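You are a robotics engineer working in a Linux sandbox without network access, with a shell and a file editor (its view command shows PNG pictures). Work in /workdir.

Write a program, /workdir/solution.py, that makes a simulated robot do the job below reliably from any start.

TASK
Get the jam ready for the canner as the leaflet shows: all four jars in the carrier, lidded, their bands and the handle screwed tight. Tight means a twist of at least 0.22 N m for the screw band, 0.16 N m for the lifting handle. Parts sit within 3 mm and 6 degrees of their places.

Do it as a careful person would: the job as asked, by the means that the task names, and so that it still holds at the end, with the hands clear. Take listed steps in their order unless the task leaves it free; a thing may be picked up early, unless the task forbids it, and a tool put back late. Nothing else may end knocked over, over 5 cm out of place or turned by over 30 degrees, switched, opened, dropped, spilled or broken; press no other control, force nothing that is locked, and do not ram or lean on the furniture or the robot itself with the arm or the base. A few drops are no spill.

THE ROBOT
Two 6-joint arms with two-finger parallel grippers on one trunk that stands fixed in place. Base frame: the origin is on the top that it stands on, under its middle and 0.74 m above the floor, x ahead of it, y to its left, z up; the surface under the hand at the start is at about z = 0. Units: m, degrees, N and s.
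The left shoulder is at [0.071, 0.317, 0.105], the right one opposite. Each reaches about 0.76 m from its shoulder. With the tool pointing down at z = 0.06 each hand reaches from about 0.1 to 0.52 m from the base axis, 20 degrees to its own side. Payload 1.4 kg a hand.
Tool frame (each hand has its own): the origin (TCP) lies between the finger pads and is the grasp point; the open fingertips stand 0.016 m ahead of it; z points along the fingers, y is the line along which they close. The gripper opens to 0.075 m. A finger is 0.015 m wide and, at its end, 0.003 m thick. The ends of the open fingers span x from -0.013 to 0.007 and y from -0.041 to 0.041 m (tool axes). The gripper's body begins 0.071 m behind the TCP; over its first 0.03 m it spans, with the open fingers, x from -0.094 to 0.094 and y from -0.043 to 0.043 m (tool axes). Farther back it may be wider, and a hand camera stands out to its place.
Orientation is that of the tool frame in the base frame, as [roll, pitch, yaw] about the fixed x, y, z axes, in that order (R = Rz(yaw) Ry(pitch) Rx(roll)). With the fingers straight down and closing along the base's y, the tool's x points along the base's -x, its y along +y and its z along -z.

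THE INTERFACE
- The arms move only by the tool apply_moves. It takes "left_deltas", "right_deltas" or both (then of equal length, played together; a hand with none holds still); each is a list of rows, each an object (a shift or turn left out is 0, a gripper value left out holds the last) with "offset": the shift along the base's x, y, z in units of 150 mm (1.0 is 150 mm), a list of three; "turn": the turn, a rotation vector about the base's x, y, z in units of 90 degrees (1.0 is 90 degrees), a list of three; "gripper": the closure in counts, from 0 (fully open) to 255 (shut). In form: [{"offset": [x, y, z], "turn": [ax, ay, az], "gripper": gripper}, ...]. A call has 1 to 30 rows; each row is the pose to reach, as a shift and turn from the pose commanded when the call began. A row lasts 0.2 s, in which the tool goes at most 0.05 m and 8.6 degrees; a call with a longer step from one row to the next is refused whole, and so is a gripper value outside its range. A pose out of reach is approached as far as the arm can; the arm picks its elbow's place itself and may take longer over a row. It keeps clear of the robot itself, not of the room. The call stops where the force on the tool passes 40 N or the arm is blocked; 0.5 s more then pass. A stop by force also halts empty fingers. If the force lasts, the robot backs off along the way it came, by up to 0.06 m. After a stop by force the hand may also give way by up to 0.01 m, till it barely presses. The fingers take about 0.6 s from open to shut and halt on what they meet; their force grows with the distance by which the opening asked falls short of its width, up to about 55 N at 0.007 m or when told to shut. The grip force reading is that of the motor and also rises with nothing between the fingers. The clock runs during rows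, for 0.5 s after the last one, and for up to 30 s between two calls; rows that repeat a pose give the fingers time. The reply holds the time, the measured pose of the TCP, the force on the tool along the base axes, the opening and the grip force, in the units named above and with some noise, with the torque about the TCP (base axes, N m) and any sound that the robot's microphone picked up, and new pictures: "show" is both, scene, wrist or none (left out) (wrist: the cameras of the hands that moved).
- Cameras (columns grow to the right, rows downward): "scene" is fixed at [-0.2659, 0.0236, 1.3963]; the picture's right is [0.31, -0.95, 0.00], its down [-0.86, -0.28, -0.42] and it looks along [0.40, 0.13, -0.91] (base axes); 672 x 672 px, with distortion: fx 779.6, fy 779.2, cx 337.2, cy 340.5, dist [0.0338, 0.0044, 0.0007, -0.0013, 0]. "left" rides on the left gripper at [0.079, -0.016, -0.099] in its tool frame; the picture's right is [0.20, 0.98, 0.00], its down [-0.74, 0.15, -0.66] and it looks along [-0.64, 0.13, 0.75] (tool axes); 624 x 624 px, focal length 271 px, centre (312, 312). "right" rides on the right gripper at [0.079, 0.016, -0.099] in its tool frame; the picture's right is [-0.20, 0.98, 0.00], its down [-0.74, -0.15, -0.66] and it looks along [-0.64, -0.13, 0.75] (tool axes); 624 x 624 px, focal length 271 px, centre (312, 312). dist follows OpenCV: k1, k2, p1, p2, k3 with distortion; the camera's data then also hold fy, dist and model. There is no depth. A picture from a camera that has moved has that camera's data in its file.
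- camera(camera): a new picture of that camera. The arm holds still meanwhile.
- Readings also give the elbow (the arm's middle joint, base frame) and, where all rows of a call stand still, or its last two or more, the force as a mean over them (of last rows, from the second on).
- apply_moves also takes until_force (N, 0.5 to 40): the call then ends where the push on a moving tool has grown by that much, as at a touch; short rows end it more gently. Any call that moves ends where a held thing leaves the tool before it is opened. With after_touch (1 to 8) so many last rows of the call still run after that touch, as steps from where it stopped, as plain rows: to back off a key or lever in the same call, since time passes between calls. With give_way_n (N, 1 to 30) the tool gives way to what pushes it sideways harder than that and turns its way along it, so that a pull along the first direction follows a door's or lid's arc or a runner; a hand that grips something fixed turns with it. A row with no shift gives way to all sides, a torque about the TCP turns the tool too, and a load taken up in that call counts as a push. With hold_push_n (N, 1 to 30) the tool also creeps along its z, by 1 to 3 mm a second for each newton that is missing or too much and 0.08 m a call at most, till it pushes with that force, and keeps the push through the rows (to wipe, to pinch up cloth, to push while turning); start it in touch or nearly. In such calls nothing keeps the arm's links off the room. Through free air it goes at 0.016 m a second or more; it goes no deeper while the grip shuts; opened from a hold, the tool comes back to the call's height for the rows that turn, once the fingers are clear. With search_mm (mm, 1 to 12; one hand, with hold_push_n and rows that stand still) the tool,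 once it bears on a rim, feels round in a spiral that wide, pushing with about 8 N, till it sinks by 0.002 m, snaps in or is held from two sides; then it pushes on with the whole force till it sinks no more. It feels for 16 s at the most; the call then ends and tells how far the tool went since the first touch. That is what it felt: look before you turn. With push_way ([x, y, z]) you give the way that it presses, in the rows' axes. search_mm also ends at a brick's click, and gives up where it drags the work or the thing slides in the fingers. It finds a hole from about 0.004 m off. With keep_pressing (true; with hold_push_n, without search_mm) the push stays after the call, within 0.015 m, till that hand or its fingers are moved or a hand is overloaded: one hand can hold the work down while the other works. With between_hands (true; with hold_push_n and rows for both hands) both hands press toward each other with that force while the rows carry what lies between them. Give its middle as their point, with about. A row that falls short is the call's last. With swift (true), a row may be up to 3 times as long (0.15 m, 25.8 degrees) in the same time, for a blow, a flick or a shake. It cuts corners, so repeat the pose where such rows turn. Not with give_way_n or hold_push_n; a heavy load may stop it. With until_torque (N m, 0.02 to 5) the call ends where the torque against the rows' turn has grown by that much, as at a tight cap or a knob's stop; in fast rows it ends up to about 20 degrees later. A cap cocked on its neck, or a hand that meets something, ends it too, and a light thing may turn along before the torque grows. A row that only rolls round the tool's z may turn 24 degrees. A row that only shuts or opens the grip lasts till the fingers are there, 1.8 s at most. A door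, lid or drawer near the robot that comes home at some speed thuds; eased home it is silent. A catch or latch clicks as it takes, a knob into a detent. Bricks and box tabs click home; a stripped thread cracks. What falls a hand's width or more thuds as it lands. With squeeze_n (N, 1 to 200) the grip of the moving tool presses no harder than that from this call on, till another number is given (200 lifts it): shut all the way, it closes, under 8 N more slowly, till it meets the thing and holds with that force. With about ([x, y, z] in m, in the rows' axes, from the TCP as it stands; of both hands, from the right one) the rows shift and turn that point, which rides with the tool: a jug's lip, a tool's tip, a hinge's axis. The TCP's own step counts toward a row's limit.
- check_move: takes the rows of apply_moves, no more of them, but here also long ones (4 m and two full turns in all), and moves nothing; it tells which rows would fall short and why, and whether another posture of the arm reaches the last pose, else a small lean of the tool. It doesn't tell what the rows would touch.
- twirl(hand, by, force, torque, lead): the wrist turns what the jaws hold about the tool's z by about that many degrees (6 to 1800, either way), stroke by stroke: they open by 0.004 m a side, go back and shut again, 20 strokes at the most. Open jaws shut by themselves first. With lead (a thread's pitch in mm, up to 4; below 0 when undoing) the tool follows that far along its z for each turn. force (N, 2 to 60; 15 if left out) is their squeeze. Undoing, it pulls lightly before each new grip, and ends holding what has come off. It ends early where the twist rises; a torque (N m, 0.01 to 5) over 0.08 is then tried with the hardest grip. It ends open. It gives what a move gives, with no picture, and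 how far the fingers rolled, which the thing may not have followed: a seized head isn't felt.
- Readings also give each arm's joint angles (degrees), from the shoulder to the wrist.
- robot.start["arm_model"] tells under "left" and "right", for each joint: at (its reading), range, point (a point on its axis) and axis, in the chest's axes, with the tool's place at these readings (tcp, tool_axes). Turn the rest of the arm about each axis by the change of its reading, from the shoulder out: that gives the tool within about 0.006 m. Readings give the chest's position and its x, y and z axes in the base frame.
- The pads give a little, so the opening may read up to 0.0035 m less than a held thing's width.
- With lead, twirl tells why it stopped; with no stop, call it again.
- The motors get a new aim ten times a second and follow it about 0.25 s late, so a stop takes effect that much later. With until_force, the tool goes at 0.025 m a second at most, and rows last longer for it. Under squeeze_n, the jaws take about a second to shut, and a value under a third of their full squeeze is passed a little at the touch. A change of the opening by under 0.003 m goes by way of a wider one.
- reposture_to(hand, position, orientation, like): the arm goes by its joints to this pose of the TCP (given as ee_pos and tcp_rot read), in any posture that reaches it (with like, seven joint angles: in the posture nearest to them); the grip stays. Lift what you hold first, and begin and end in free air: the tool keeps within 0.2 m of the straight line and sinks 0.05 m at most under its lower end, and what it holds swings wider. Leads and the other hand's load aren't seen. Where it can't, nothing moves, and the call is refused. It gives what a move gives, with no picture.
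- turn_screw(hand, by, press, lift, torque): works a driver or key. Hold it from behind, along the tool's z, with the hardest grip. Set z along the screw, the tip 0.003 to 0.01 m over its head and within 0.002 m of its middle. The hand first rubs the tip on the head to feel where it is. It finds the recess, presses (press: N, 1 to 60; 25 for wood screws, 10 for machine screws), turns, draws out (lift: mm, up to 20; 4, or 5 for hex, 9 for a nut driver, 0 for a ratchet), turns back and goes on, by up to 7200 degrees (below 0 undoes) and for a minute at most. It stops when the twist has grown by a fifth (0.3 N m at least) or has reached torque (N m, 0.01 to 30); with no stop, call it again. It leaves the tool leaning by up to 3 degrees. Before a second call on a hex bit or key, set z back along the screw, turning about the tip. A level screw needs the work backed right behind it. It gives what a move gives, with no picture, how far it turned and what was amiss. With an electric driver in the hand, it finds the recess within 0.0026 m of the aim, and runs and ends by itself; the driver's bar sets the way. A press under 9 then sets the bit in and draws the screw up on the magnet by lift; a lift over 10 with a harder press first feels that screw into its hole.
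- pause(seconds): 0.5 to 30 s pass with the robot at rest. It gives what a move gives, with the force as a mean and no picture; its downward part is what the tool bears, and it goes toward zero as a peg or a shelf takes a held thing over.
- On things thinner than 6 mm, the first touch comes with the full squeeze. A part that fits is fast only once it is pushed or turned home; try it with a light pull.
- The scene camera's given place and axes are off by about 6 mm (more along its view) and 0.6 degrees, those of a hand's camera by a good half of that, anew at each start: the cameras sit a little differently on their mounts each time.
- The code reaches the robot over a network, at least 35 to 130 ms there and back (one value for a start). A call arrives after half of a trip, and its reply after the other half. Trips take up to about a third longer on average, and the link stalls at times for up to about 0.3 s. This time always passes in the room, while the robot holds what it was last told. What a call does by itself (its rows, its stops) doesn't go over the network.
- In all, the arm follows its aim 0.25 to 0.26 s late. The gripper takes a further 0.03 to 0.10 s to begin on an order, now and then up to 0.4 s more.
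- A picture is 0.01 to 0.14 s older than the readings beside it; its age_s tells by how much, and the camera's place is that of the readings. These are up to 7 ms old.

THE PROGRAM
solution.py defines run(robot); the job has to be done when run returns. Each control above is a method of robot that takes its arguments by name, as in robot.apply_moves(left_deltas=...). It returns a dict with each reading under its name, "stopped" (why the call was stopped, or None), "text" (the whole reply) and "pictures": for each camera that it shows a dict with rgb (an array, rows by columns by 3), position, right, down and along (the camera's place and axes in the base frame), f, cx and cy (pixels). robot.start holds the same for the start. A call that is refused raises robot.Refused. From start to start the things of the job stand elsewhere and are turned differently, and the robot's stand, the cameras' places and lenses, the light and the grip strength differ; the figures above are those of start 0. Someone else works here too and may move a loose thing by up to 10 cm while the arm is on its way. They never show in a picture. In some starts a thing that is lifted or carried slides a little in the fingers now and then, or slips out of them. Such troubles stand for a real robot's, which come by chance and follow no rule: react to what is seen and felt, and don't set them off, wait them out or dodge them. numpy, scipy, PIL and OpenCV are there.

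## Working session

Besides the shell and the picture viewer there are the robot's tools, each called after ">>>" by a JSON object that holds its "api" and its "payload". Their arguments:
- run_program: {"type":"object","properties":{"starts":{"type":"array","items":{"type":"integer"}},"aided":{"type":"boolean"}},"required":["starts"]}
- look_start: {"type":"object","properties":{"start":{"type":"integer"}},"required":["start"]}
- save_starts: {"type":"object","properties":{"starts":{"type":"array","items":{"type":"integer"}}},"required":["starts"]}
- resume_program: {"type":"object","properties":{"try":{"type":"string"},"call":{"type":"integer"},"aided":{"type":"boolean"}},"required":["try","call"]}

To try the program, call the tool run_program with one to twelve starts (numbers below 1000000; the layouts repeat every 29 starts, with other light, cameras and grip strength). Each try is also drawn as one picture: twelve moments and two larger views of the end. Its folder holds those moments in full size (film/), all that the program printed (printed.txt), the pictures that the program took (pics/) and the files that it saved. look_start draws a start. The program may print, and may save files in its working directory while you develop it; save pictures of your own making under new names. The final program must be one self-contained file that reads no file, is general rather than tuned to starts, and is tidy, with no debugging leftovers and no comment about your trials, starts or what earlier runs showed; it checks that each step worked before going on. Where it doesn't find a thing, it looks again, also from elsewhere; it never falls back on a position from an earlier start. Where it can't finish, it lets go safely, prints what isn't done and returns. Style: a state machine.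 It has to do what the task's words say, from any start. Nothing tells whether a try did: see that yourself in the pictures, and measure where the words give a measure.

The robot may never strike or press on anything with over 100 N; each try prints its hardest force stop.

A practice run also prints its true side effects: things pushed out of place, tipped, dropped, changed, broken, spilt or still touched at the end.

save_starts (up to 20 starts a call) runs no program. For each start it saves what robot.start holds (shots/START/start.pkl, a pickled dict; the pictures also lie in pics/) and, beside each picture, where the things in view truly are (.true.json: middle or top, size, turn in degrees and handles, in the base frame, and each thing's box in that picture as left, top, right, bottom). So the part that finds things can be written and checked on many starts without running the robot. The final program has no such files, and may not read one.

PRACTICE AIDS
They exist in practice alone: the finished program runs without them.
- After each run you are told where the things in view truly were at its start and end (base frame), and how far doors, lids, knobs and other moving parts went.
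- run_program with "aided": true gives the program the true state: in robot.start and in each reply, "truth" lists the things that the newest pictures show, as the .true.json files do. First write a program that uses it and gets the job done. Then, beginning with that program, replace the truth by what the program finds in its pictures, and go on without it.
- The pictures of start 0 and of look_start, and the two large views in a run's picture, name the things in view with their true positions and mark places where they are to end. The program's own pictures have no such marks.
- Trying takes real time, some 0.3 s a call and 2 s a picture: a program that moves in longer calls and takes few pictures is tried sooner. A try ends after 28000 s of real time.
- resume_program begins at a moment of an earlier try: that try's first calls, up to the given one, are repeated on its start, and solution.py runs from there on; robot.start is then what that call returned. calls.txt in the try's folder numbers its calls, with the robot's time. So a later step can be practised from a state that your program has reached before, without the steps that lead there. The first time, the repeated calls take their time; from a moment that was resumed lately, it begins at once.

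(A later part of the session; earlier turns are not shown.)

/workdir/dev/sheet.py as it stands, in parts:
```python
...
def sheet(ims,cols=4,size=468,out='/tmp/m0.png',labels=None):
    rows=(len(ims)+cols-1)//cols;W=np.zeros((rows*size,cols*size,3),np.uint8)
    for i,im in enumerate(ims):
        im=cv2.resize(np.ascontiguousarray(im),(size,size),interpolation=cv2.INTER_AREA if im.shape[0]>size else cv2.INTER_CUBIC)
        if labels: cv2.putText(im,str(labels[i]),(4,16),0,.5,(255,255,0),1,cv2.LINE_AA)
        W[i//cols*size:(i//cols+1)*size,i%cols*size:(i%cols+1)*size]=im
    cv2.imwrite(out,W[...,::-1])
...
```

```bash
cd /workdir; ls dev dev/p runs | head -120; cat dev/p/a_geom.py
```

```text
dev:
a1.py
a10.py
a11.py
a12.py
a13.py
a2.py
a3.py
a4.py
a5.py
a6.py
a7.py
a8.py
a9.py
base.py
cal.pkl
e1.py
e10.py
e11.py
e12.py
e13.py
e14.py
e2.py
e3.py
e4.py
e5.py
e6.py
e7.py
e8.py
e9.py
exp.py
exp2.py
kin.py
kin0.py
lab.py
lay.py
mk.sh
p
pnp.py
pnp_core.py
sheet.py
tw.py

dev/p:
a_geom.py
b_arm.py

runs:
003_start2
004_start2
005_start2
006_start2
007_start1
007_start19
007_start2
008_start16
008_start2
008_start27
009_start1
009_start19
010_start19
011_start19
012_start19
013_start19
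014_start19
015_start19
016_start19
017_start0
017_start13
017_start16
017_start17
017_start21
017_start3
017_start38
017_start4
017_start5
017_start8
"""Get the jam ready for the canner: jars into the carrier, lids on, bands and handle screwed tight."""
import cv2
import numpy as np
from scipy.optimize import least_squares
from scipy.spatial.transform import Rotation

rad, deg, norm = np.radians, np.degrees, np.linalg.norm
UP = np.array([0.0, 0.0, 1.0])
DOWN = np.diag([-1.0, 1.0, -1.0])

# The carrier, in metres.
PLATE_TOP, PLATE_RADIUS, POCKET_CIRCLE = 0.005, 0.104, 0.066
DOTS = np.array([[r * c, r * s, PLATE_TOP] for c, s in ((1, 0), (0, 1), (-1, 0), (0, -1))
                 for r in (0.040, 0.056, 0.072)])

# The arms: joint limits, and how far each joint trails its aim or has play.
LOW, HIGH = rad([-148, -88, 2, -88, -88, -118]), rad([148, 118, 175, 88, 88, 118])
FRICTION_LAG = rad([0.27, 0.75, 0.7, 0.65, 0.63, 0.63])
BACKLASH = rad([0.16, 0.05, 0.05, 0.05, 0.05, 0.05])
WRIST = np.array([0.044, 0.0, 0.1663])


def rx(a):
    c, s = np.cos(a), np.sin(a)
    return np.array([[1, 0, 0], [0, c, -s], [0, s, c]])


def ry(a):
    c, s = np.cos(a), np.sin(a)
    return np.array([[c, 0, s], [0, 1, 0], [-s, 0, c]])


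def rz(a):
    c, s = np.cos(a), np.sin(a)
    return np.array([[c, -s, 0], [s, c, 0], [0, 0, 1]])


def rot(vector):
    return cv2.Rodrigues(np.asarray(vector, float))[0]


def rotvec(matrix):
    return Rotation.from_matrix(matrix).as_rotvec()


def at(xy, z):
    return np.array([xy[0], xy[1], z])


def bearing(vector):
    return np.arctan2(vector[1], vector[0])


def chain(base, q):
    """Shoulder, elbow, forearm's end, wrist and TCP, and the tool's axes, for joint angles q."""
    axes = rz(q[0])
    shoulder = base + axes @ [0.02, 0, 0.105]
    axes = axes @ ry(q[1])
    elbow = shoulder + axes[:, 2] * 0.264
    axes = axes @ ry(q[2] - np.pi / 2)
    forearm = elbow + axes @ [0.245, 0, 0.06]
    axes = axes @ ry(q[3] - np.pi / 2)
    wrist = forearm - axes[:, 2] * 0.074
    axes = axes @ rx(q[4]) @ rz(q[5]) @ DOWN
    return (shoulder, elbow, forearm, wrist, wrist + axes @ WRIST), axes


def forward(base, q):
    points, axes = chain(base, q)
    return points[-1], axes


def inverse(base, position, axes):
    """Joint angles for a tool pose, or None where it is too far."""
    wrist = position - axes @ WRIST - base
    swing = bearing(wrist)
    local = rz(-swing) @ axes @ DOWN
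    pitch = np.arctan2(local[0, 2], local[2, 2])
    out = np.hypot(wrist[0], wrist[1]) - 0.02 + 0.074 * np.sin(pitch)
    up = wrist[2] - 0.105 + 0.074 * np.cos(pitch)
    upper, lower = 0.264, np.hypot(0.245, 0.06)
    cosine = (out ** 2 + up ** 2 - upper ** 2 - lower ** 2) / (2 * upper * lower)
    if abs(cosine) > 1:
        return None
    bend = np.arccos(cosine)
    shoulder = np.arctan2(out, up) - np.arctan2(lower * np.sin(bend), upper + lower * np.cos(bend))
    elbow = bend + np.arctan2(0.06, 0.245)
    return np.array([swing, shoulder, elbow, np.pi + pitch - shoulder - elbow,
                     np.arcsin(np.clip(-local[1, 2], -1, 1)), np.arctan2(local[1, 0], local[1, 1])])


def margin(q):
    """Degrees left to the nearest joint limit."""
    return -99.0 if q is None else deg(min((q - LOW).min(), (HIGH - q).min()))
```

```bash
cd /workdir/dev; cat p/b_arm.py; cat lab.py
```

```text
class Belief:
    """An extended Kalman filter over the arms' errors and the places of things."""

    def __init__(self):
        self.x, self.cov = np.zeros(0), np.zeros((0, 0))

    def add(self, values, sigmas):
        index = np.arange(len(self.x), len(self.x) + len(values))
        self.x = np.r_[self.x, values]
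        self.cov = np.pad(self.cov, (0, len(values)))
        self.reset(index, values, sigmas)
        return index

    def reset(self, index, values, sigmas):
        self.x[index] = values
        self.cov[index, :] = self.cov[:, index] = 0
        self.loosen(index, sigmas)

    def loosen(self, index, sigmas):
        self.cov[index, index] += np.square(sigmas)

    def update(self, index, residual, gate=np.inf):
        """Fit residual(x), scaled to unit noise. Nothing changes if the misfit is over the gate."""
        x = self.x.copy()
        for _ in range(3):
            r = residual(x)
            jac = np.stack([(residual(x + 1e-6 * (np.arange(len(x)) == i)) - r) / 1e-6 for i in index], 1)
            innovation = jac @ (x - self.x)[index] - r
            cross = self.cov[:, index] @ jac.T
            weight = np.linalg.inv(jac @ cross[index] + np.eye(len(r)))
            x = self.x + cross @ weight @ innovation
        misfit = np.sqrt(innovation @ weight @ innovation / len(r))
        if misfit <= gate:
            self.x, self.cov = x, self.cov - cross @ weight @ cross.T
            self.cov = (self.cov + self.cov.T) / 2
        return misfit


class Arm:
    """One arm: where it truly is, given its readings and their estimated errors."""

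    def __init__(self, name, start, belief):
        self.name, self.belief = name, belief
        self.side = 1 if name == "left" else -1
        self.base = np.array([0.06, 0.3 * self.side, 0.0])
        self.home = inverse(self.base, np.array([0.398, 0.295 * self.side, 0.12]), DOWN)
        self.q, self.play = None, np.zeros(6)
        self.read(start)
        self.aim, self.sag = self.q.copy(), np.zeros(6)
        position, axes = forward(self.base, self.q)
        picture = start["pictures"][name]
        self.mount = axes.T @ (picture["position"] - position), axes.T @ camera_axes(picture)
        # Joint offsets, a shift of the whole arm, and the camera's shift and turn on its mount.
        self.errors = belief.add(np.zeros(15), np.r_[rad([0.6, 0.6, 0.8, 2.5, 2.5, 4]), [0.003] * 6, rad([0.35] * 3)])

    def read(self, reply):
        axes = Rotation.from_euler("xyz", reply[self.name + "_tcp_rot"], degrees=True).as_matrix()
        q = inverse(self.base, np.array(reply[self.name + "_ee_pos"]), axes)
        if self.q is not None:
            self.play = np.clip(self.play - (q - self.q) / 2, -BACKLASH, BACKLASH)
        self.q = q
        self.width = reply[self.name + "_grip_width"]
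        self.force, self.moment = np.array(reply[self.name + "_ft_force"]), np.array(reply[self.name + "_moment"])

    def shift(self, errors):
        return errors[6:9] + forward(self.base, self.home)[0] - forward(self.base, self.home + errors[:6])[0]

    def pose(self, q=None, x=None):
        errors = (self.belief.x if x is None else x)[self.errors]
        position, axes = forward(self.base, (self.q + self.play if q is None else q) + errors[:6])
        return position + self.shift(errors), axes

    def joints(self, position, axes):
        errors = self.belief.x[self.errors]
        q = inverse(self.base, position - self.shift(errors), axes)
        return None if q is None else q - errors[:6]

    def camera_in_tool(self, x):
        errors = x[self.errors]
        return self.mount[0] + errors[9:12], rot(errors[12:15]) @ self.mount[1]

    def camera(self, q=None, x=None):
        position, axes = self.pose(q, x)
        offset, turn = self.camera_in_tool(self.belief.x if x is None else x)
        return position + axes @ offset, axes @ turn

    def attitude(self, position, roll=0.0, lean=0.0):
        """Tool axes at a position, for a roll of the wrist and an outward lean in degrees."""
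        swing = bearing(position - self.base)
        local = ry(-rad(lean)) @ rz(rad(roll)) @ DOWN
        reach = max(norm((position - self.base)[:2]), 0.05)
        return rz(swing - np.arcsin(np.clip((local @ WRIST)[1] / reach, -1, 1))) @ local


def camera_axes(picture):
    return np.array([picture["right"], picture["down"], picture["along"]]).T


import pickle,builtins
np.set_printoptions(precision=4,suppress=True,linewidth=170)
_out=open('out.txt','w')
def print(*a,**k): builtins.print(*a,file=_out,flush=True)
def proj(c,P,f=270.7):
    X=(P-c[0])@c[1];return X[...,:2]/X[...,2:]*f+311.5
def back(c,U,z,f=270.7):
    d=np.c_[(U-311.5)/f,np.ones(len(U))]@c[1].T;return c[0]+d*((z-c[0][2])/d[:,2:])
def blobs(rgb):
    g=cv2.GaussianBlur(rgb.astype(np.float32).mean(2),(0,0),.6)
    bg=cv2.morphologyEx(g,cv2.MORPH_CLOSE,cv2.getStructuringElement(cv2.MORPH_ELLIPSE,(23,23)))
    d=1-g/(bg+1)
    n,lab,st,ce=cv2.connectedComponentsWithStats((d>.35).astype(np.uint8))
    out=[]
    for i in range(1,n):
        x,y,w,h,a=st[i]
        if 6<a<300 and a>.55*w*h and max(w,h)<2.5*min(w,h) and x>2 and y>2:
            sl=np.s_[y-2:y+h+2,x-2:x+w+2];m=cv2.dilate((lab[sl]==i).astype(np.uint8),np.ones((3,3)))
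            W=np.clip(d[sl]/d[sl][lab[sl]==i].max()-.2,0,.6)*m;Y,X=np.mgrid[0:W.shape[0],0:W.shape[1]]
            out.append(((W*X).sum()/W.sum()+x-2,(W*Y).sum()/W.sum()+y-2))
    return np.array(out).reshape(-1,2)
def match_dots(c,B,C):
    G=back(c,B,PLATE_TOP)[:,:2];keep=norm(G-C[:2],axis=1)<.13;G=G[keep];B=B[keep];best=None
    D=norm(G[:,None]-G,axis=2)
    for i,j in zip(*np.where(abs(D-.032)<.005)):
        if norm(G-(G[i]+G[j])/2,axis=1).min()>.002: continue
        u=(G[j]-G[i])/.032;A=np.array([[u[0],u[1]],[-u[1],u[0]],G[i]-u*.04]);M=np.c_[DOTS[:,:2],np.ones(12)]
        for tol in(.011,.005,.002):
            E=norm((M@A)[:,None]-G,axis=2);k=E.argmin(1);ok=E.min(1)<tol
            if ok.sum()<5: break
            A=np.linalg.lstsq(M[ok],G[k[ok]],rcond=None)[0]
        else:
            if best is None or ok.sum()>best[0].sum(): best=(ok,B[k],A)
    if best is None: return None
    ok,U,A=best;n=int(np.round((bearing(A[0])-C[2])/(np.pi/2)))
    return np.roll(DOTS,-3*n,0)[ok],U[ok]
class Lab:
    def __init__(s,robot,state=None):
        s.r=robot;s.log=[('start',{},robot.start)];s.last=robot.start;s.b=Belief()
        st=robot.start
        if len(st['pictures'])<3:
            st=dict(st,pictures={h:robot.camera(camera=h)['pictures'][h] for h in('left','right')})
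        s.arm={h:Arm(h,st,s.b) for h in('left','right')}
        c=s.truth('jar carrier') or s.truth('jar carrier',robot.camera(camera='scene'));c=c[0]
        s.ci=s.b.add(np.r_[c['centre'][:2],rad(c['yaw'])],[.0003,.0003,.005]);s.jit=s.b.add(np.zeros(6),np.zeros(6))
        if state is not None:
            s.b.x[:33]=state
            for a in s.arm.values(): s.sync(a)
    def call(s,name,**k):
        try: o=getattr(s.r,name)(**k)
        except s.r.Refused as e:
            print('REFUSED',name,e);return None
        if 'left_ee_pos' in o:
            s.last=o
            for a in s.arm.values(): a.read(o)
        s.log.append((name,dict(k,st={h:(a.q.copy(),a.aim.copy(),a.play.copy(),a.pose(),a.camera()) for h,a in s.arm.items()}),o))
        return o
    def truth(s,name,o=None):
        return [x for x in (o or s.last).get('truth',[]) if x['name']==name]
    def near(s,name,p):
        T=s.truth(name)
        return min(T,key=lambda x:norm(np.array(x['centre'][:2])-p[:2])) if T else dict(centre=[9,9,9],yaw=0,tilt=0)
    def pos(s,name,p): return np.array(s.near(name,p)['centre'])
    def C(s): return at(s.b.x[s.ci],0)
    def pocket(s,k): return s.C()+rz(s.b.x[s.ci][2]+np.pi/4+k*np.pi/2)@[POCKET_CIRCLE,0,0]
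    def extra(s): return [l for l in s.last['text'].split('\n') if not l.startswith(('left_','right_','chest','time','left joints','right joints'))]
    def save(s): pickle.dump(s.log,open('log.pkl','wb'))
    def sync(s,a):
        o=s.last;q=a.q.copy()
        if s.call('reposture_to',hand=a.name,position=o[a.name+'_ee_pos'],orientation=o[a.name+'_tcp_rot'],like=o[a.name+'_joint angles']): a.aim=q
    def play(s,a,aims,grips=None,**k):
        aims=list(aims);grips=list(grips) if grips is not None else [None]*len(aims)
        while aims:
            p0,R0=forward(a.base,a.aim);rows=[]
            for q,g in zip(aims[:30],grips):
                if margin(q)<0: print('LIMIT',deg(q))
                p,R=forward(a.base,np.clip(q,LOW,HIGH));rows.append({'offset':list((p-p0)/.15),'turn':list(rotvec(R@R0.T)/(np.pi/2))})
                if g is not None: rows[-1]['gripper']=int(g)
            a.aim=np.clip(aims[:30][-1],LOW,HIGH);aims=aims[30:];grips=grips[30:]
            o=s.call('apply_moves',**{a.name+'_deltas':rows},**{x:v for x,v in k.items() if x!='show' or not aims})
            if o is None or o['stopped']: print('STOP',o and o['stopped']);s.sync(a);break
        return o
    def follow(s,a,Q,hold=2,grip=None,tol=rad(.12),**k):
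        aims=[];way=np.clip((a.aim-a.q-a.sag)/FRICTION_LAG,-1,1);prev=a.q+a.play
        for q in Q:
            moved=abs(q-prev)>tol;way=np.where(moved,np.sign(q-prev),way);prev=np.where(moved,q,prev)
            aims.append(q+a.sag+way*(FRICTION_LAG+BACKLASH))
        out=[];last=a.aim
        for q in aims:
            A,B=forward(a.base,last),forward(a.base,q);n=int(max(norm(A[0]-B[0])/.046,deg(norm(rotvec(A[1]@B[1].T)))/8))+1
            out+=[last+(q-last)*(i+1)/n for i in range(n)];last=q
        out+=[last]*hold
        return s.play(a,out,[grip]*len(out),**k)
    def line(s,a,p,R=None,roll=0,lean=0,step=.03,astep=6.5,**k):
        p=np.array(p,float);R=a.attitude(p,roll,lean) if R is None else R
        p0,R0=a.pose();w=rotvec(R@R0.T);n=int(max(norm(p-p0)/step,deg(norm(w))/astep))+1
        return s.follow(a,[a.joints(p0+(p-p0)*t,rot(w*t)@R0) for t in np.arange(1,n+1)/n],**k)
    def swing(s,a,p,R=None,roll=0,lean=0,**k):
        p=np.array(p,float);R=a.attitude(p,roll,lean) if R is None else R
        q=a.joints(p,R);q0=a.q;n=int(np.abs((q-q0)/rad([4,4,4,6,6,7])).max())+1
        return s.follow(a,[q0+(q-q0)*t for t in np.arange(1,n+1)/n],**k)
    def settle(s,a,p,R,tol=(.0008,.0008,.002),tries=6,tag='',**k):
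        errs=[]
        for i in range(tries+1):
            e=a.pose()[0]-p;errs.append(np.round(e*1e3,1).tolist())
            if (abs(e)<tol).all() or i==tries: break
            q0=a.q+a.play;P0,R0=a.pose()
            J=np.stack([np.r_[a.pose(q0+1e-5*v)[0]-P0,rotvec(a.pose(q0+1e-5*v)[1]@R0.T)]/1e-5 for v in np.eye(6)],1)
            E=np.r_[p-P0,rotvec(R@R0.T)];W=1/np.r_[tol,rad([1.2,1.2,3])];best=None
            for m in range(64):
                on=np.array([m>>j&1 for j in range(6)],bool);dq=np.zeros(6)
                if on.any(): dq[on]=np.linalg.lstsq(J[:,on]*W[:,None],E*W,rcond=None)[0]
                c=(((J@dq-E)*W)**2).sum()+((J*W[:,None]*on*rad([.15,.3,.35,.2,.13,.15]))**2).sum()
                if best is None or c<best[0]: best=(c,dq,on)
            _,dq,on=best
            if not on.any():
                dq=np.linalg.lstsq(J,E,rcond=None)[0];on=abs(dq)>rad(.15)
            aim=np.where(on,q0+dq+a.sag+np.sign(dq)*(rad([.3,1.0,.75,.65,.6,.6])+BACKLASH),a.q+a.sag+.5*(a.aim-a.q-a.sag))
            s.play(a,[a.aim+(aim-a.aim)*t for t in(.5,.8,1,1)],**k)
        print('  settle',tag,errs)
    def jaws(s,a,width=None,squeeze=None,**k):
        if squeeze: return s.play(a,[a.aim],[255],squeeze_n=squeeze,**k)
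        return s.play(a,[a.aim],[round(255*(1-width/.075))],**k)
    def calib(s,a):
        o=s.last;m=match_dots(a.camera(),blobs(o['pictures'][a.name]['rgb']),s.b.x[s.ci])
        if m is None: print('no dots');return
        s.b.reset(s.jit,np.zeros(6),[.0004]*3+[.0015]*3)
        def res(x):
            c=a.camera(x=x);j=x[s.jit];C=x[s.ci]
            return ((proj((c[0]+j[:3],rot(j[3:])@c[1]),m[0]@rz(C[2]).T+at(C,0))-m[1])/.25).ravel()
        f=s.b.update(np.r_[a.errors,s.ci,s.jit],res,4);e=s.b.x[a.errors]
        print('calib',a.name,len(m[0]),'%.2f'%f,np.round(deg(e[:6]),2),np.round(e[6:12]*1e3,1),np.round(deg(e[12:]),2))
    def survey(s,a,views):
        C=s.C()
        for roll,lean,z,d in views:
            p=C+[0,0,z]
            for _ in range(4):
                R=a.attitude(p,roll,lean);c=R@a.mount[0];v=R@(a.mount[1]@[0,-.4,1])
                p=at(C-c-v*((z+c[2])/-v[2]),z)+d*(a.base-C)/norm(a.base-C)
            if margin(a.joints(p,R))<1: print('skip view',roll,lean);continue
            s.swing(a,p,R,hold=4,show='wrist');s.calib(a)
    def tell(s,a,name,ref,tag='',more=()):
        p,R=a.pose();o=s.last;h=a.name
        t=s.near(name,p)
        print(tag,'t%.0f'%o['time'],'tcp',np.round((p-ref)*1e3,1),'z',np.round(deg(R[:2,2]),1),'yaw %.1f'%deg(bearing(-R[:,0])),'F',a.force,'M',a.moment,'w',a.width,o[h+'_finger_force'],'lag6 %.1f'%deg((a.aim-a.q)[5]),'|',*[f"{n[-4:]} {np.round((np.array(t['centre'])-ref)*1e3).astype(int)} y{t['yaw']:.0f} t{t['tilt']}" for n in(name,)+tuple(more) for t in[s.near(n,ref if n!=name else p)]],*s.extra())
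        return np.array(t['centre'])
```

```bash
cd /workdir/dev; cat tw.py; echo ------; cat e7.py; echo ------; cat e10.py; echo -----; cat e12.py; echo ----; cat e14.py; cat mk.sh sheet.py lay.py
```

```text
STATE=[0.0]*15+[0.00204,-0.002884,-0.009216,0.012987,-0.012972,0.008251,-0.0011,-0.000766,-0.001247,0.001563,-0.000273,-0.000752,-0.004327,0.00224,0,0.28101,-0.19199,1.86759]
KP=np.array([80,80,80,10,10,10.])
def jac(a,q):
    P0,R0=a.pose(q)
    return np.stack([np.r_[a.pose(q+1e-5*v)[0]-P0,rotvec(a.pose(q+1e-5*v)[1]@R0.T)]/1e-5 for v in np.eye(6)],1)
class Tw:
    def __init__(s,r,a,Q,z,off,roll): s.r,s.a,s.Q,s.z,s.off,s.roll=r,a,Q,z,off,roll;s.W=np.zeros(6)
    def go(s,roll,W=None,n=None,step=3,**k):
        a=s.a;W=s.W if W is None else np.array(W,float);n=n or int(abs(roll-s.roll)/step)+1;A=[];prev=a.q+a.play
        for t in np.arange(1,n+1)/n:
            R=a.attitude(s.Q,s.roll+(roll-s.roll)*t);q=a.joints(at(s.Q,s.z)-R@s.off,R)
            way=np.sign(q-prev)*(abs(q-prev)>rad(.02))*(roll!=s.roll)*(t*n>1.5);prev=q
            A.append(q+jac(a,q).T@(s.W+(W-s.W)*t)/KP+way*FRICTION_LAG)
        s.roll=roll;s.W=W
        return s.r.play(a,A,**k)
def pick(r,a,name,P,z,sq,roll=0,high=.115,tol=(.001,.001,.0015)):
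    P=at(P,0);R=a.attitude(P,roll)
    r.line(a,at(P,high),R,grip=0);r.line(a,at(P,z+.03),R,step=.02);r.settle(a,at(P,z+.03),R,tol=(.0015,.0015,.005))
    r.line(a,at(P,z),R,step=.008);r.settle(a,at(P,z),R,tol=tol)
    r.tell(a,name,P,'at')
    r.jaws(a,squeeze=sq,show='wrist');r.tell(a,name,P,'grip')
    r.line(a,at(P,high),R,step=.015,hold=3,show='wrist');c=r.tell(a,name,P,'lift');p,R=a.pose();return R.T@(c-p)
def put(r,a,name,P,zc,off,gap,roll=0,high=.115,more=()):
    P=at(P,0);R=a.attitude(P,roll);T=at(P,zc)-R@off
    r.line(a,at(T,high),R);r.line(a,T+UP*(gap+.005),R,step=.01);r.settle(a,T+UP*(gap+.005),R,tol=(.0008,.0008,.003));r.play(a,[a.aim],show='wrist');r.tell(a,name,P,'hover',more)
    r.line(a,T-UP*.004,R,step=.004,show='wrist');r.tell(a,name,P,'down',more)
    return T,R
------
def pick(r,a,name,P,z,sq,roll=0,high=.115,tol=(.001,.001,.0015)):
    P=at(P,0);R=a.attitude(P,roll)
    r.line(a,at(P,high),R,grip=0);r.line(a,at(P,z+.03),R,step=.02);r.settle(a,at(P,z+.03),R,tol=(.0015,.0015,.005))
    r.line(a,at(P,z),R,step=.008);r.settle(a,at(P,z),R,tol=tol)
    r.tell(a,name,P,'at')
    r.jaws(a,squeeze=sq,show='wrist');r.tell(a,name,P,'grip')
    r.line(a,at(P,high),R,step=.015,hold=3,show='wrist');c=r.tell(a,name,P,'lift');p,R=a.pose();return R.T@(c-p)
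def put(r,a,name,P,zc,off,gap,roll=0,high=.115,more=()):
    P=at(P,0);R=a.attitude(P,roll);T=at(P,zc)-R@off
    r.line(a,at(T,high),R);r.line(a,T+UP*(gap+.005),R,step=.01);r.settle(a,T+UP*(gap+.005),R,tol=(.0008,.0008,.003));r.play(a,[a.aim],show='wrist');r.tell(a,name,P,'hover',more)
    r.line(a,T-UP*.004,R,step=.004,show='wrist');r.tell(a,name,P,'down',more)
    return T,R
def run(robot):
    r=Lab(robot);a=r.arm['right']
    try:
        r.line(a,a.pose()[0]+[0,0,.06],lean=15)
        r.survey(a,[(0,10,.17,0),(70,10,.16,0),(-70,10,.16,0),(0,35,.2,0),(0,0,.15,0),(100,0,.15,0)])
        print('state',r.b.x[:33].tolist())
        r.truth('jam jar');r.call('apply_moves',right_deltas=[{}],show='scene')
        J,Ld,Bd=r.pos('jam jar',np.array([.267,.02])),r.pos('jar lid',np.array([.308,-.4])),r.pos('screw band',np.array([.306,-.523]))
        P=min((r.pocket(k) for k in range(4)),key=lambda p:p[1])
        r.swing(a,at(J,.125));off=pick(r,a,'jam jar',J,.05,25,high=.11);print('off',off)
        T,R=put(r,a,'jam jar',P,.04,off,.017,high=.11)
        r.line(a,T,R);r.jaws(a,.075);r.line(a,at(T,.115),R,step=.015,show='wrist');Q=r.tell(a,'jam jar',P,'up')
        off=pick(r,a,'jar lid',Ld,.0255,12);print('off',off)
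        T,R=put(r,a,'jar lid',Q,.0755,off,.007,more=['jam jar'])
        r.line(a,T,R);r.jaws(a,.055);r.line(a,at(T,.125),R,step=.015,show='wrist');r.tell(a,'jar lid',at(Q,0),'up',['jam jar']);Q=r.pos('jam jar',Q)
        off=pick(r,a,'screw band',Bd,.022,20,high=.125);print('off',off)
        T,R=put(r,a,'screw band',Q,.078,off,.016,high=.125,more=['jam jar','jar lid'])
        print('calls',len(r.log)-1)
    finally: r.save()
------
STATE=[0.0]*15+[0.00204,-0.002884,-0.009216,0.012987,-0.012972,0.008251,-0.0011,-0.000766,-0.001247,0.001563,-0.000273,-0.000752,-0.004327,0.00224,0,0.28101,-0.19199,1.86759]
KP=np.array([80,80,80,10,10,10.])
def jac(a,q):
    P0,R0=a.pose(q)
    return np.stack([np.r_[a.pose(q+1e-5*v)[0]-P0,rotvec(a.pose(q+1e-5*v)[1]@R0.T)]/1e-5 for v in np.eye(6)],1)
class Tw:
    def __init__(s,r,a,Q,z,off,roll): s.r,s.a,s.Q,s.z,s.off,s.roll=r,a,Q,z,off,roll;s.W=np.zeros(6)
    def go(s,roll,W=None,n=None,step=3,**k):
        a=s.a;W=s.W if W is None else np.array(W,float);n=n or int(abs(roll-s.roll)/step)+1;A=[];prev=a.q+a.play
        for t in np.arange(1,n+1)/n:
            R=a.attitude(s.Q,s.roll+(roll-s.roll)*t);q=a.joints(at(s.Q,s.z)-R@s.off,R)
            way=np.sign(q-prev)*(abs(q-prev)>rad(.02))*(roll!=s.roll)*(t*n>1.5);prev=q
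            A.append(q+jac(a,q).T@(s.W+(W-s.W)*t)/KP+way*FRICTION_LAG)
        s.roll=roll;s.W=W
        return s.r.play(a,A,**k)
def line(r,a,Q,tag):
    p,R=a.pose();b,j,c=r.near('screw band',Q),r.near('jam jar',Q),r.near('jar carrier',Q)
    print(tag,'tcp',np.round((p-Q)*1e3,1),np.round(deg(R[:2,2]),1),'yaw %.0f'%deg(bearing(-R[:,0])),'F',a.force,'M',a.moment,'| band',b['centre'][2],b['tilt'],'jar',np.round((j['centre']-Q)*1e3),j['yaw'],'t',j['tilt'],'rel',(b['yaw']-j['yaw'])%360,'car',c['centre'][:2],c['yaw'],c['tilt'],*r.extra())
def run(robot):
    r=Lab(robot,STATE);a=r.arm['right']
    try:
        r.call('apply_moves',right_deltas=[{}],show='wrist')
        Q=r.pocket(min(range(4),key=lambda k:r.pocket(k)[1]));T=Tw(r,a,Q,.085,np.array([-.002,0,0]),100);u=(r.C()-Q)/.066
        for N,Fs,hm in((30,0,0),(30,6,0),(30,10,0),(30,14,0),(30,14,.04),(20,12,0),(30,18,.03)):
            r.jaws(a,.064);T.go(20,step=6);r.jaws(a,squeeze=200);line(r,a,Q,'grip')
            W=np.r_[u*Fs-UP*N,np.cross(-UP*hm,u*Fs)];T.go(20,W,n=8);line(r,a,Q,f'N{N} F{Fs} {hm}')
            for k in range(4): T.go(T.roll-10,show='wrist' if k==3 else 'none');line(r,a,Q,'   ')
            T.go(T.roll,np.zeros(6),n=6);line(r,a,Q,'relax')
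    finally: r.save()
-----
def line(r,a,Q,tag):
    p,R=a.pose();b,c=r.near('lifting handle',Q),r.near('jar carrier',Q)
    print(tag,'tcp',np.round((p-Q)*1e3,1),np.round(deg(R[:2,2]),1),'yaw %.0f'%deg(bearing(-R[:,0])),'F',a.force,'M',a.moment,'w',a.width,'| h',np.round((b['centre']-Q)*1e3),b['yaw'],'t',b['tilt'],'car',c['centre'][:2],c['yaw'],c['tilt'],*r.extra())
def run(robot):
    r=Lab(robot,STATE);a=r.arm['right']
    try:
        C=r.C();r.call('apply_moves',right_deltas=[{}],show='wrist');off=np.array([-.002,0,0]);W=Tw(r,a,C,.136,off,90);r.jaws(a,squeeze=200);n=0;W.go(90,[0,0,-12,0,0,0],n=3)
        for s in range(4):
            while W.roll>-85 and n<16:
                if a.moment[2]>.13 or n: n+=1;W.go(W.roll-4,[0,0,-12 if n<8 else -30,0,0,0],n=4)
                else: W.go(W.roll-10,step=3)
                line(r,a,C,'   ');W.z=a.pose()[0][2]
            W.go(W.roll,np.zeros(6),n=3);r.jaws(a,.05,show='wrist');line(r,a,C,'open')
            if n>=16: break
            W.z=.135;W.go(90,step=6);r.jaws(a,squeeze=200);line(r,a,C,'shut');W.go(W.roll,[0,0,-12,0,0,0],n=3)
    finally: r.save()
----
def run(robot):
    r=Lab(robot)
    def polar(a,rr,b,z): return a.base+[rr*np.cos(rad(b)),rr*np.sin(rad(b))*a.side,z]
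    try:
        for a in r.arm.values():
            p=a.pose()[0];r.line(a,at(p,.21),lean=25);r.swing(a,polar(a,.25,65,.24),lean=25)
        for a in r.arm.values():
            for rr,b,z,lean in((.33,50,.255,25),(.2,65,.185,8),(.2,0,.185,8),(.33,0,.255,25),(.33,-50,.255,25),(.2,-65,.185,8)):
                r.swing(a,polar(a,rr,b,z),lean=lean,hold=4,show='wrist')
            C=r.C();u=(C-a.base)/norm(C-a.base)
            for roll,lean in((0,20),(60,20),(-60,20)):
                z=.2;p=C+[0,0,z]
                for _ in range(4):
                    R=a.attitude(p,roll,lean);c=R@a.mount[0];v=R@(a.mount[1]@[0,-.4,1]);p=at(C-c-v*((z+c[2])/-v[2]),z)
                d=norm((p-a.base)[:2]);p=at(a.base+(p-a.base)/d*np.clip(d,.2,.42),z)
                r.swing(a,p,roll=roll,lean=lean,hold=4,show='wrist')
            r.swing(a,polar(a,.25,0,.24),lean=25);r.swing(a,polar(a,.25,65,.24),lean=25)
    finally: r.save()
cat p/a_geom.py p/b_arm.py > base.py && sed -n '4,/^class Lab/p' lab.py | grep -v "^def print\|^class Lab" >> base.py && echo "np.set_printoptions(precision=4,suppress=True,linewidth=170)" >> base.py
import pickle,sys,cv2,numpy as np
def sheet(ims,cols=4,size=468,out='/tmp/m0.png',labels=None):
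    rows=(len(ims)+cols-1)//cols;W=np.zeros((rows*size,cols*size,3),np.uint8)
    for i,im in enumerate(ims):
        im=cv2.resize(np.ascontiguousarray(im),(size,size),interpolation=cv2.INTER_AREA if im.shape[0]>size else cv2.INTER_CUBIC)
        if labels: cv2.putText(im,str(labels[i]),(4,16),0,.5,(255,255,0),1,cv2.LINE_AA)
        W[i//cols*size:(i//cols+1)*size,i%cols*size:(i%cols+1)*size]=im
    cv2.imwrite(out,W[...,::-1])
if __name__=='__main__':
    import glob
    L=pickle.load(open(glob.glob(f'/workdir/runs/{sys.argv[1]}_*/log.pkl')[0],'rb'));h=sys.argv[2]
    idx=[int(x) for x in sys.argv[3].split(',')];cols=int(sys.argv[4]);size=int(sys.argv[5])
    c=[int(x) for x in sys.argv[6].split(',')] if len(sys.argv)>6 else [0,0,672]
    sheet([L[i][2]['pictures'][h]['rgb'][c[1]:c[1]+c[2],c[0]:c[0]+c[2]] for i in idx],cols,size,labels=idx)
import json,glob,numpy as np,cv2,pickle
def layout(k):
    out=[]
    for s in (k,k+29):
        for f in glob.glob(f'/workdir/shots/{s}/pics/*.true.json'):
            for t in json.load(open(f))['things']:
                if not any(o['name']==t['name'] and np.linalg.norm(np.array(o['centre'])-t['centre'])<.02 for o in out): out.append(t)
    return out
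if __name__=='__main__':
  for part in range(2):
    W,H=480,250;S=300
    im=np.full((H*4,W*4,3),255,np.uint8)
    for i,k in enumerate(range(part*16,min(29,part*16+16))):
        ox,oy=i%4*W,i//4*H
        P=lambda p:(int(ox+W/2-p[1]*S),int(oy+H-15-p[0]*S))
        cv2.rectangle(im,(ox,oy),(ox+W,oy+H),(0,0,0),1)
        for s in (1,-1):
            cv2.circle(im,P((.06,.3*s)),12,(0,0,0),-1);cv2.ellipse(im,P((.06,.3*s)),(int(.45*S),int(.45*S)),0,170,370,(200,200,200),1)
        cv2.circle(im,P((0,0)),12,(90,90,90),-1)
        L=layout(k);n={}
        for t in L:
            c=t['centre'];n[t['name']]=n.get(t['name'],0)+1
            col={'jar carrier':(150,150,150),'jam jar':(0,0,200),'jar lid':(255,150,0),'screw band':(0,170,220),'lifting handle':(0,0,0),'handle holder':(40,90,140),'leaflet':(0,160,0)}[t['name']]
            if t['name'] in('leaflet','handle holder'):
                a=np.radians(t['yaw']);R=np.array([[np.cos(a),-np.sin(a)],[np.sin(a),np.cos(a)]])
                cv2.polylines(im,[np.array([P(c[:2]+R@(np.array(t['size'][:2])/2*v)) for v in ([1,1],[1,-1],[-1,-1],[-1,1])])],True,col,1)
            else: cv2.circle(im,P(c),int(t['size'][0]/2*S),col,-1)
        cv2.putText(im,f"{k} j{n.get('jam jar')} l{n.get('jar lid')} b{n.get('screw band')}",(ox+4,oy+14),0,.45,(0,0,0),1)
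    cv2.imwrite(f'/tmp/m{part}.png',im)
```

View /workdir/start0/pics/000_scene.png

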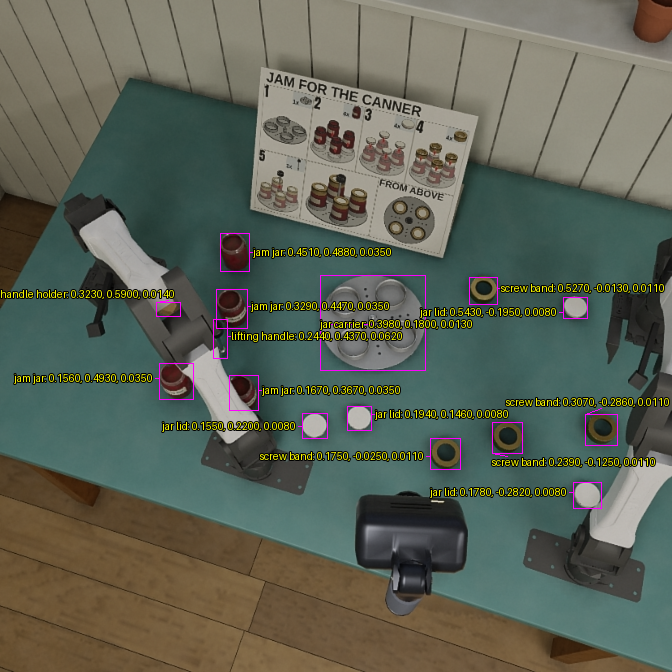

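```bash
cd /workdir/dev; cat > v1.py <<'E'
import pickle,sys
from sheet import sheet
L=pickle.load(open(f'/workdir/runs/017_start{sys.argv[1]}/log.pkl','rb'))
ims=[];lab=[]
for i,(n,k,o) in enumerate(L[1:],1):
    for h,p in o.get('pictures',{}).items():
        ims.append(p['rgb']);lab.append(f'{i}{h[0]}')
sheet(ims,5,380,labels=lab)
E
python v1.py 0
```

```text
(no output)
```

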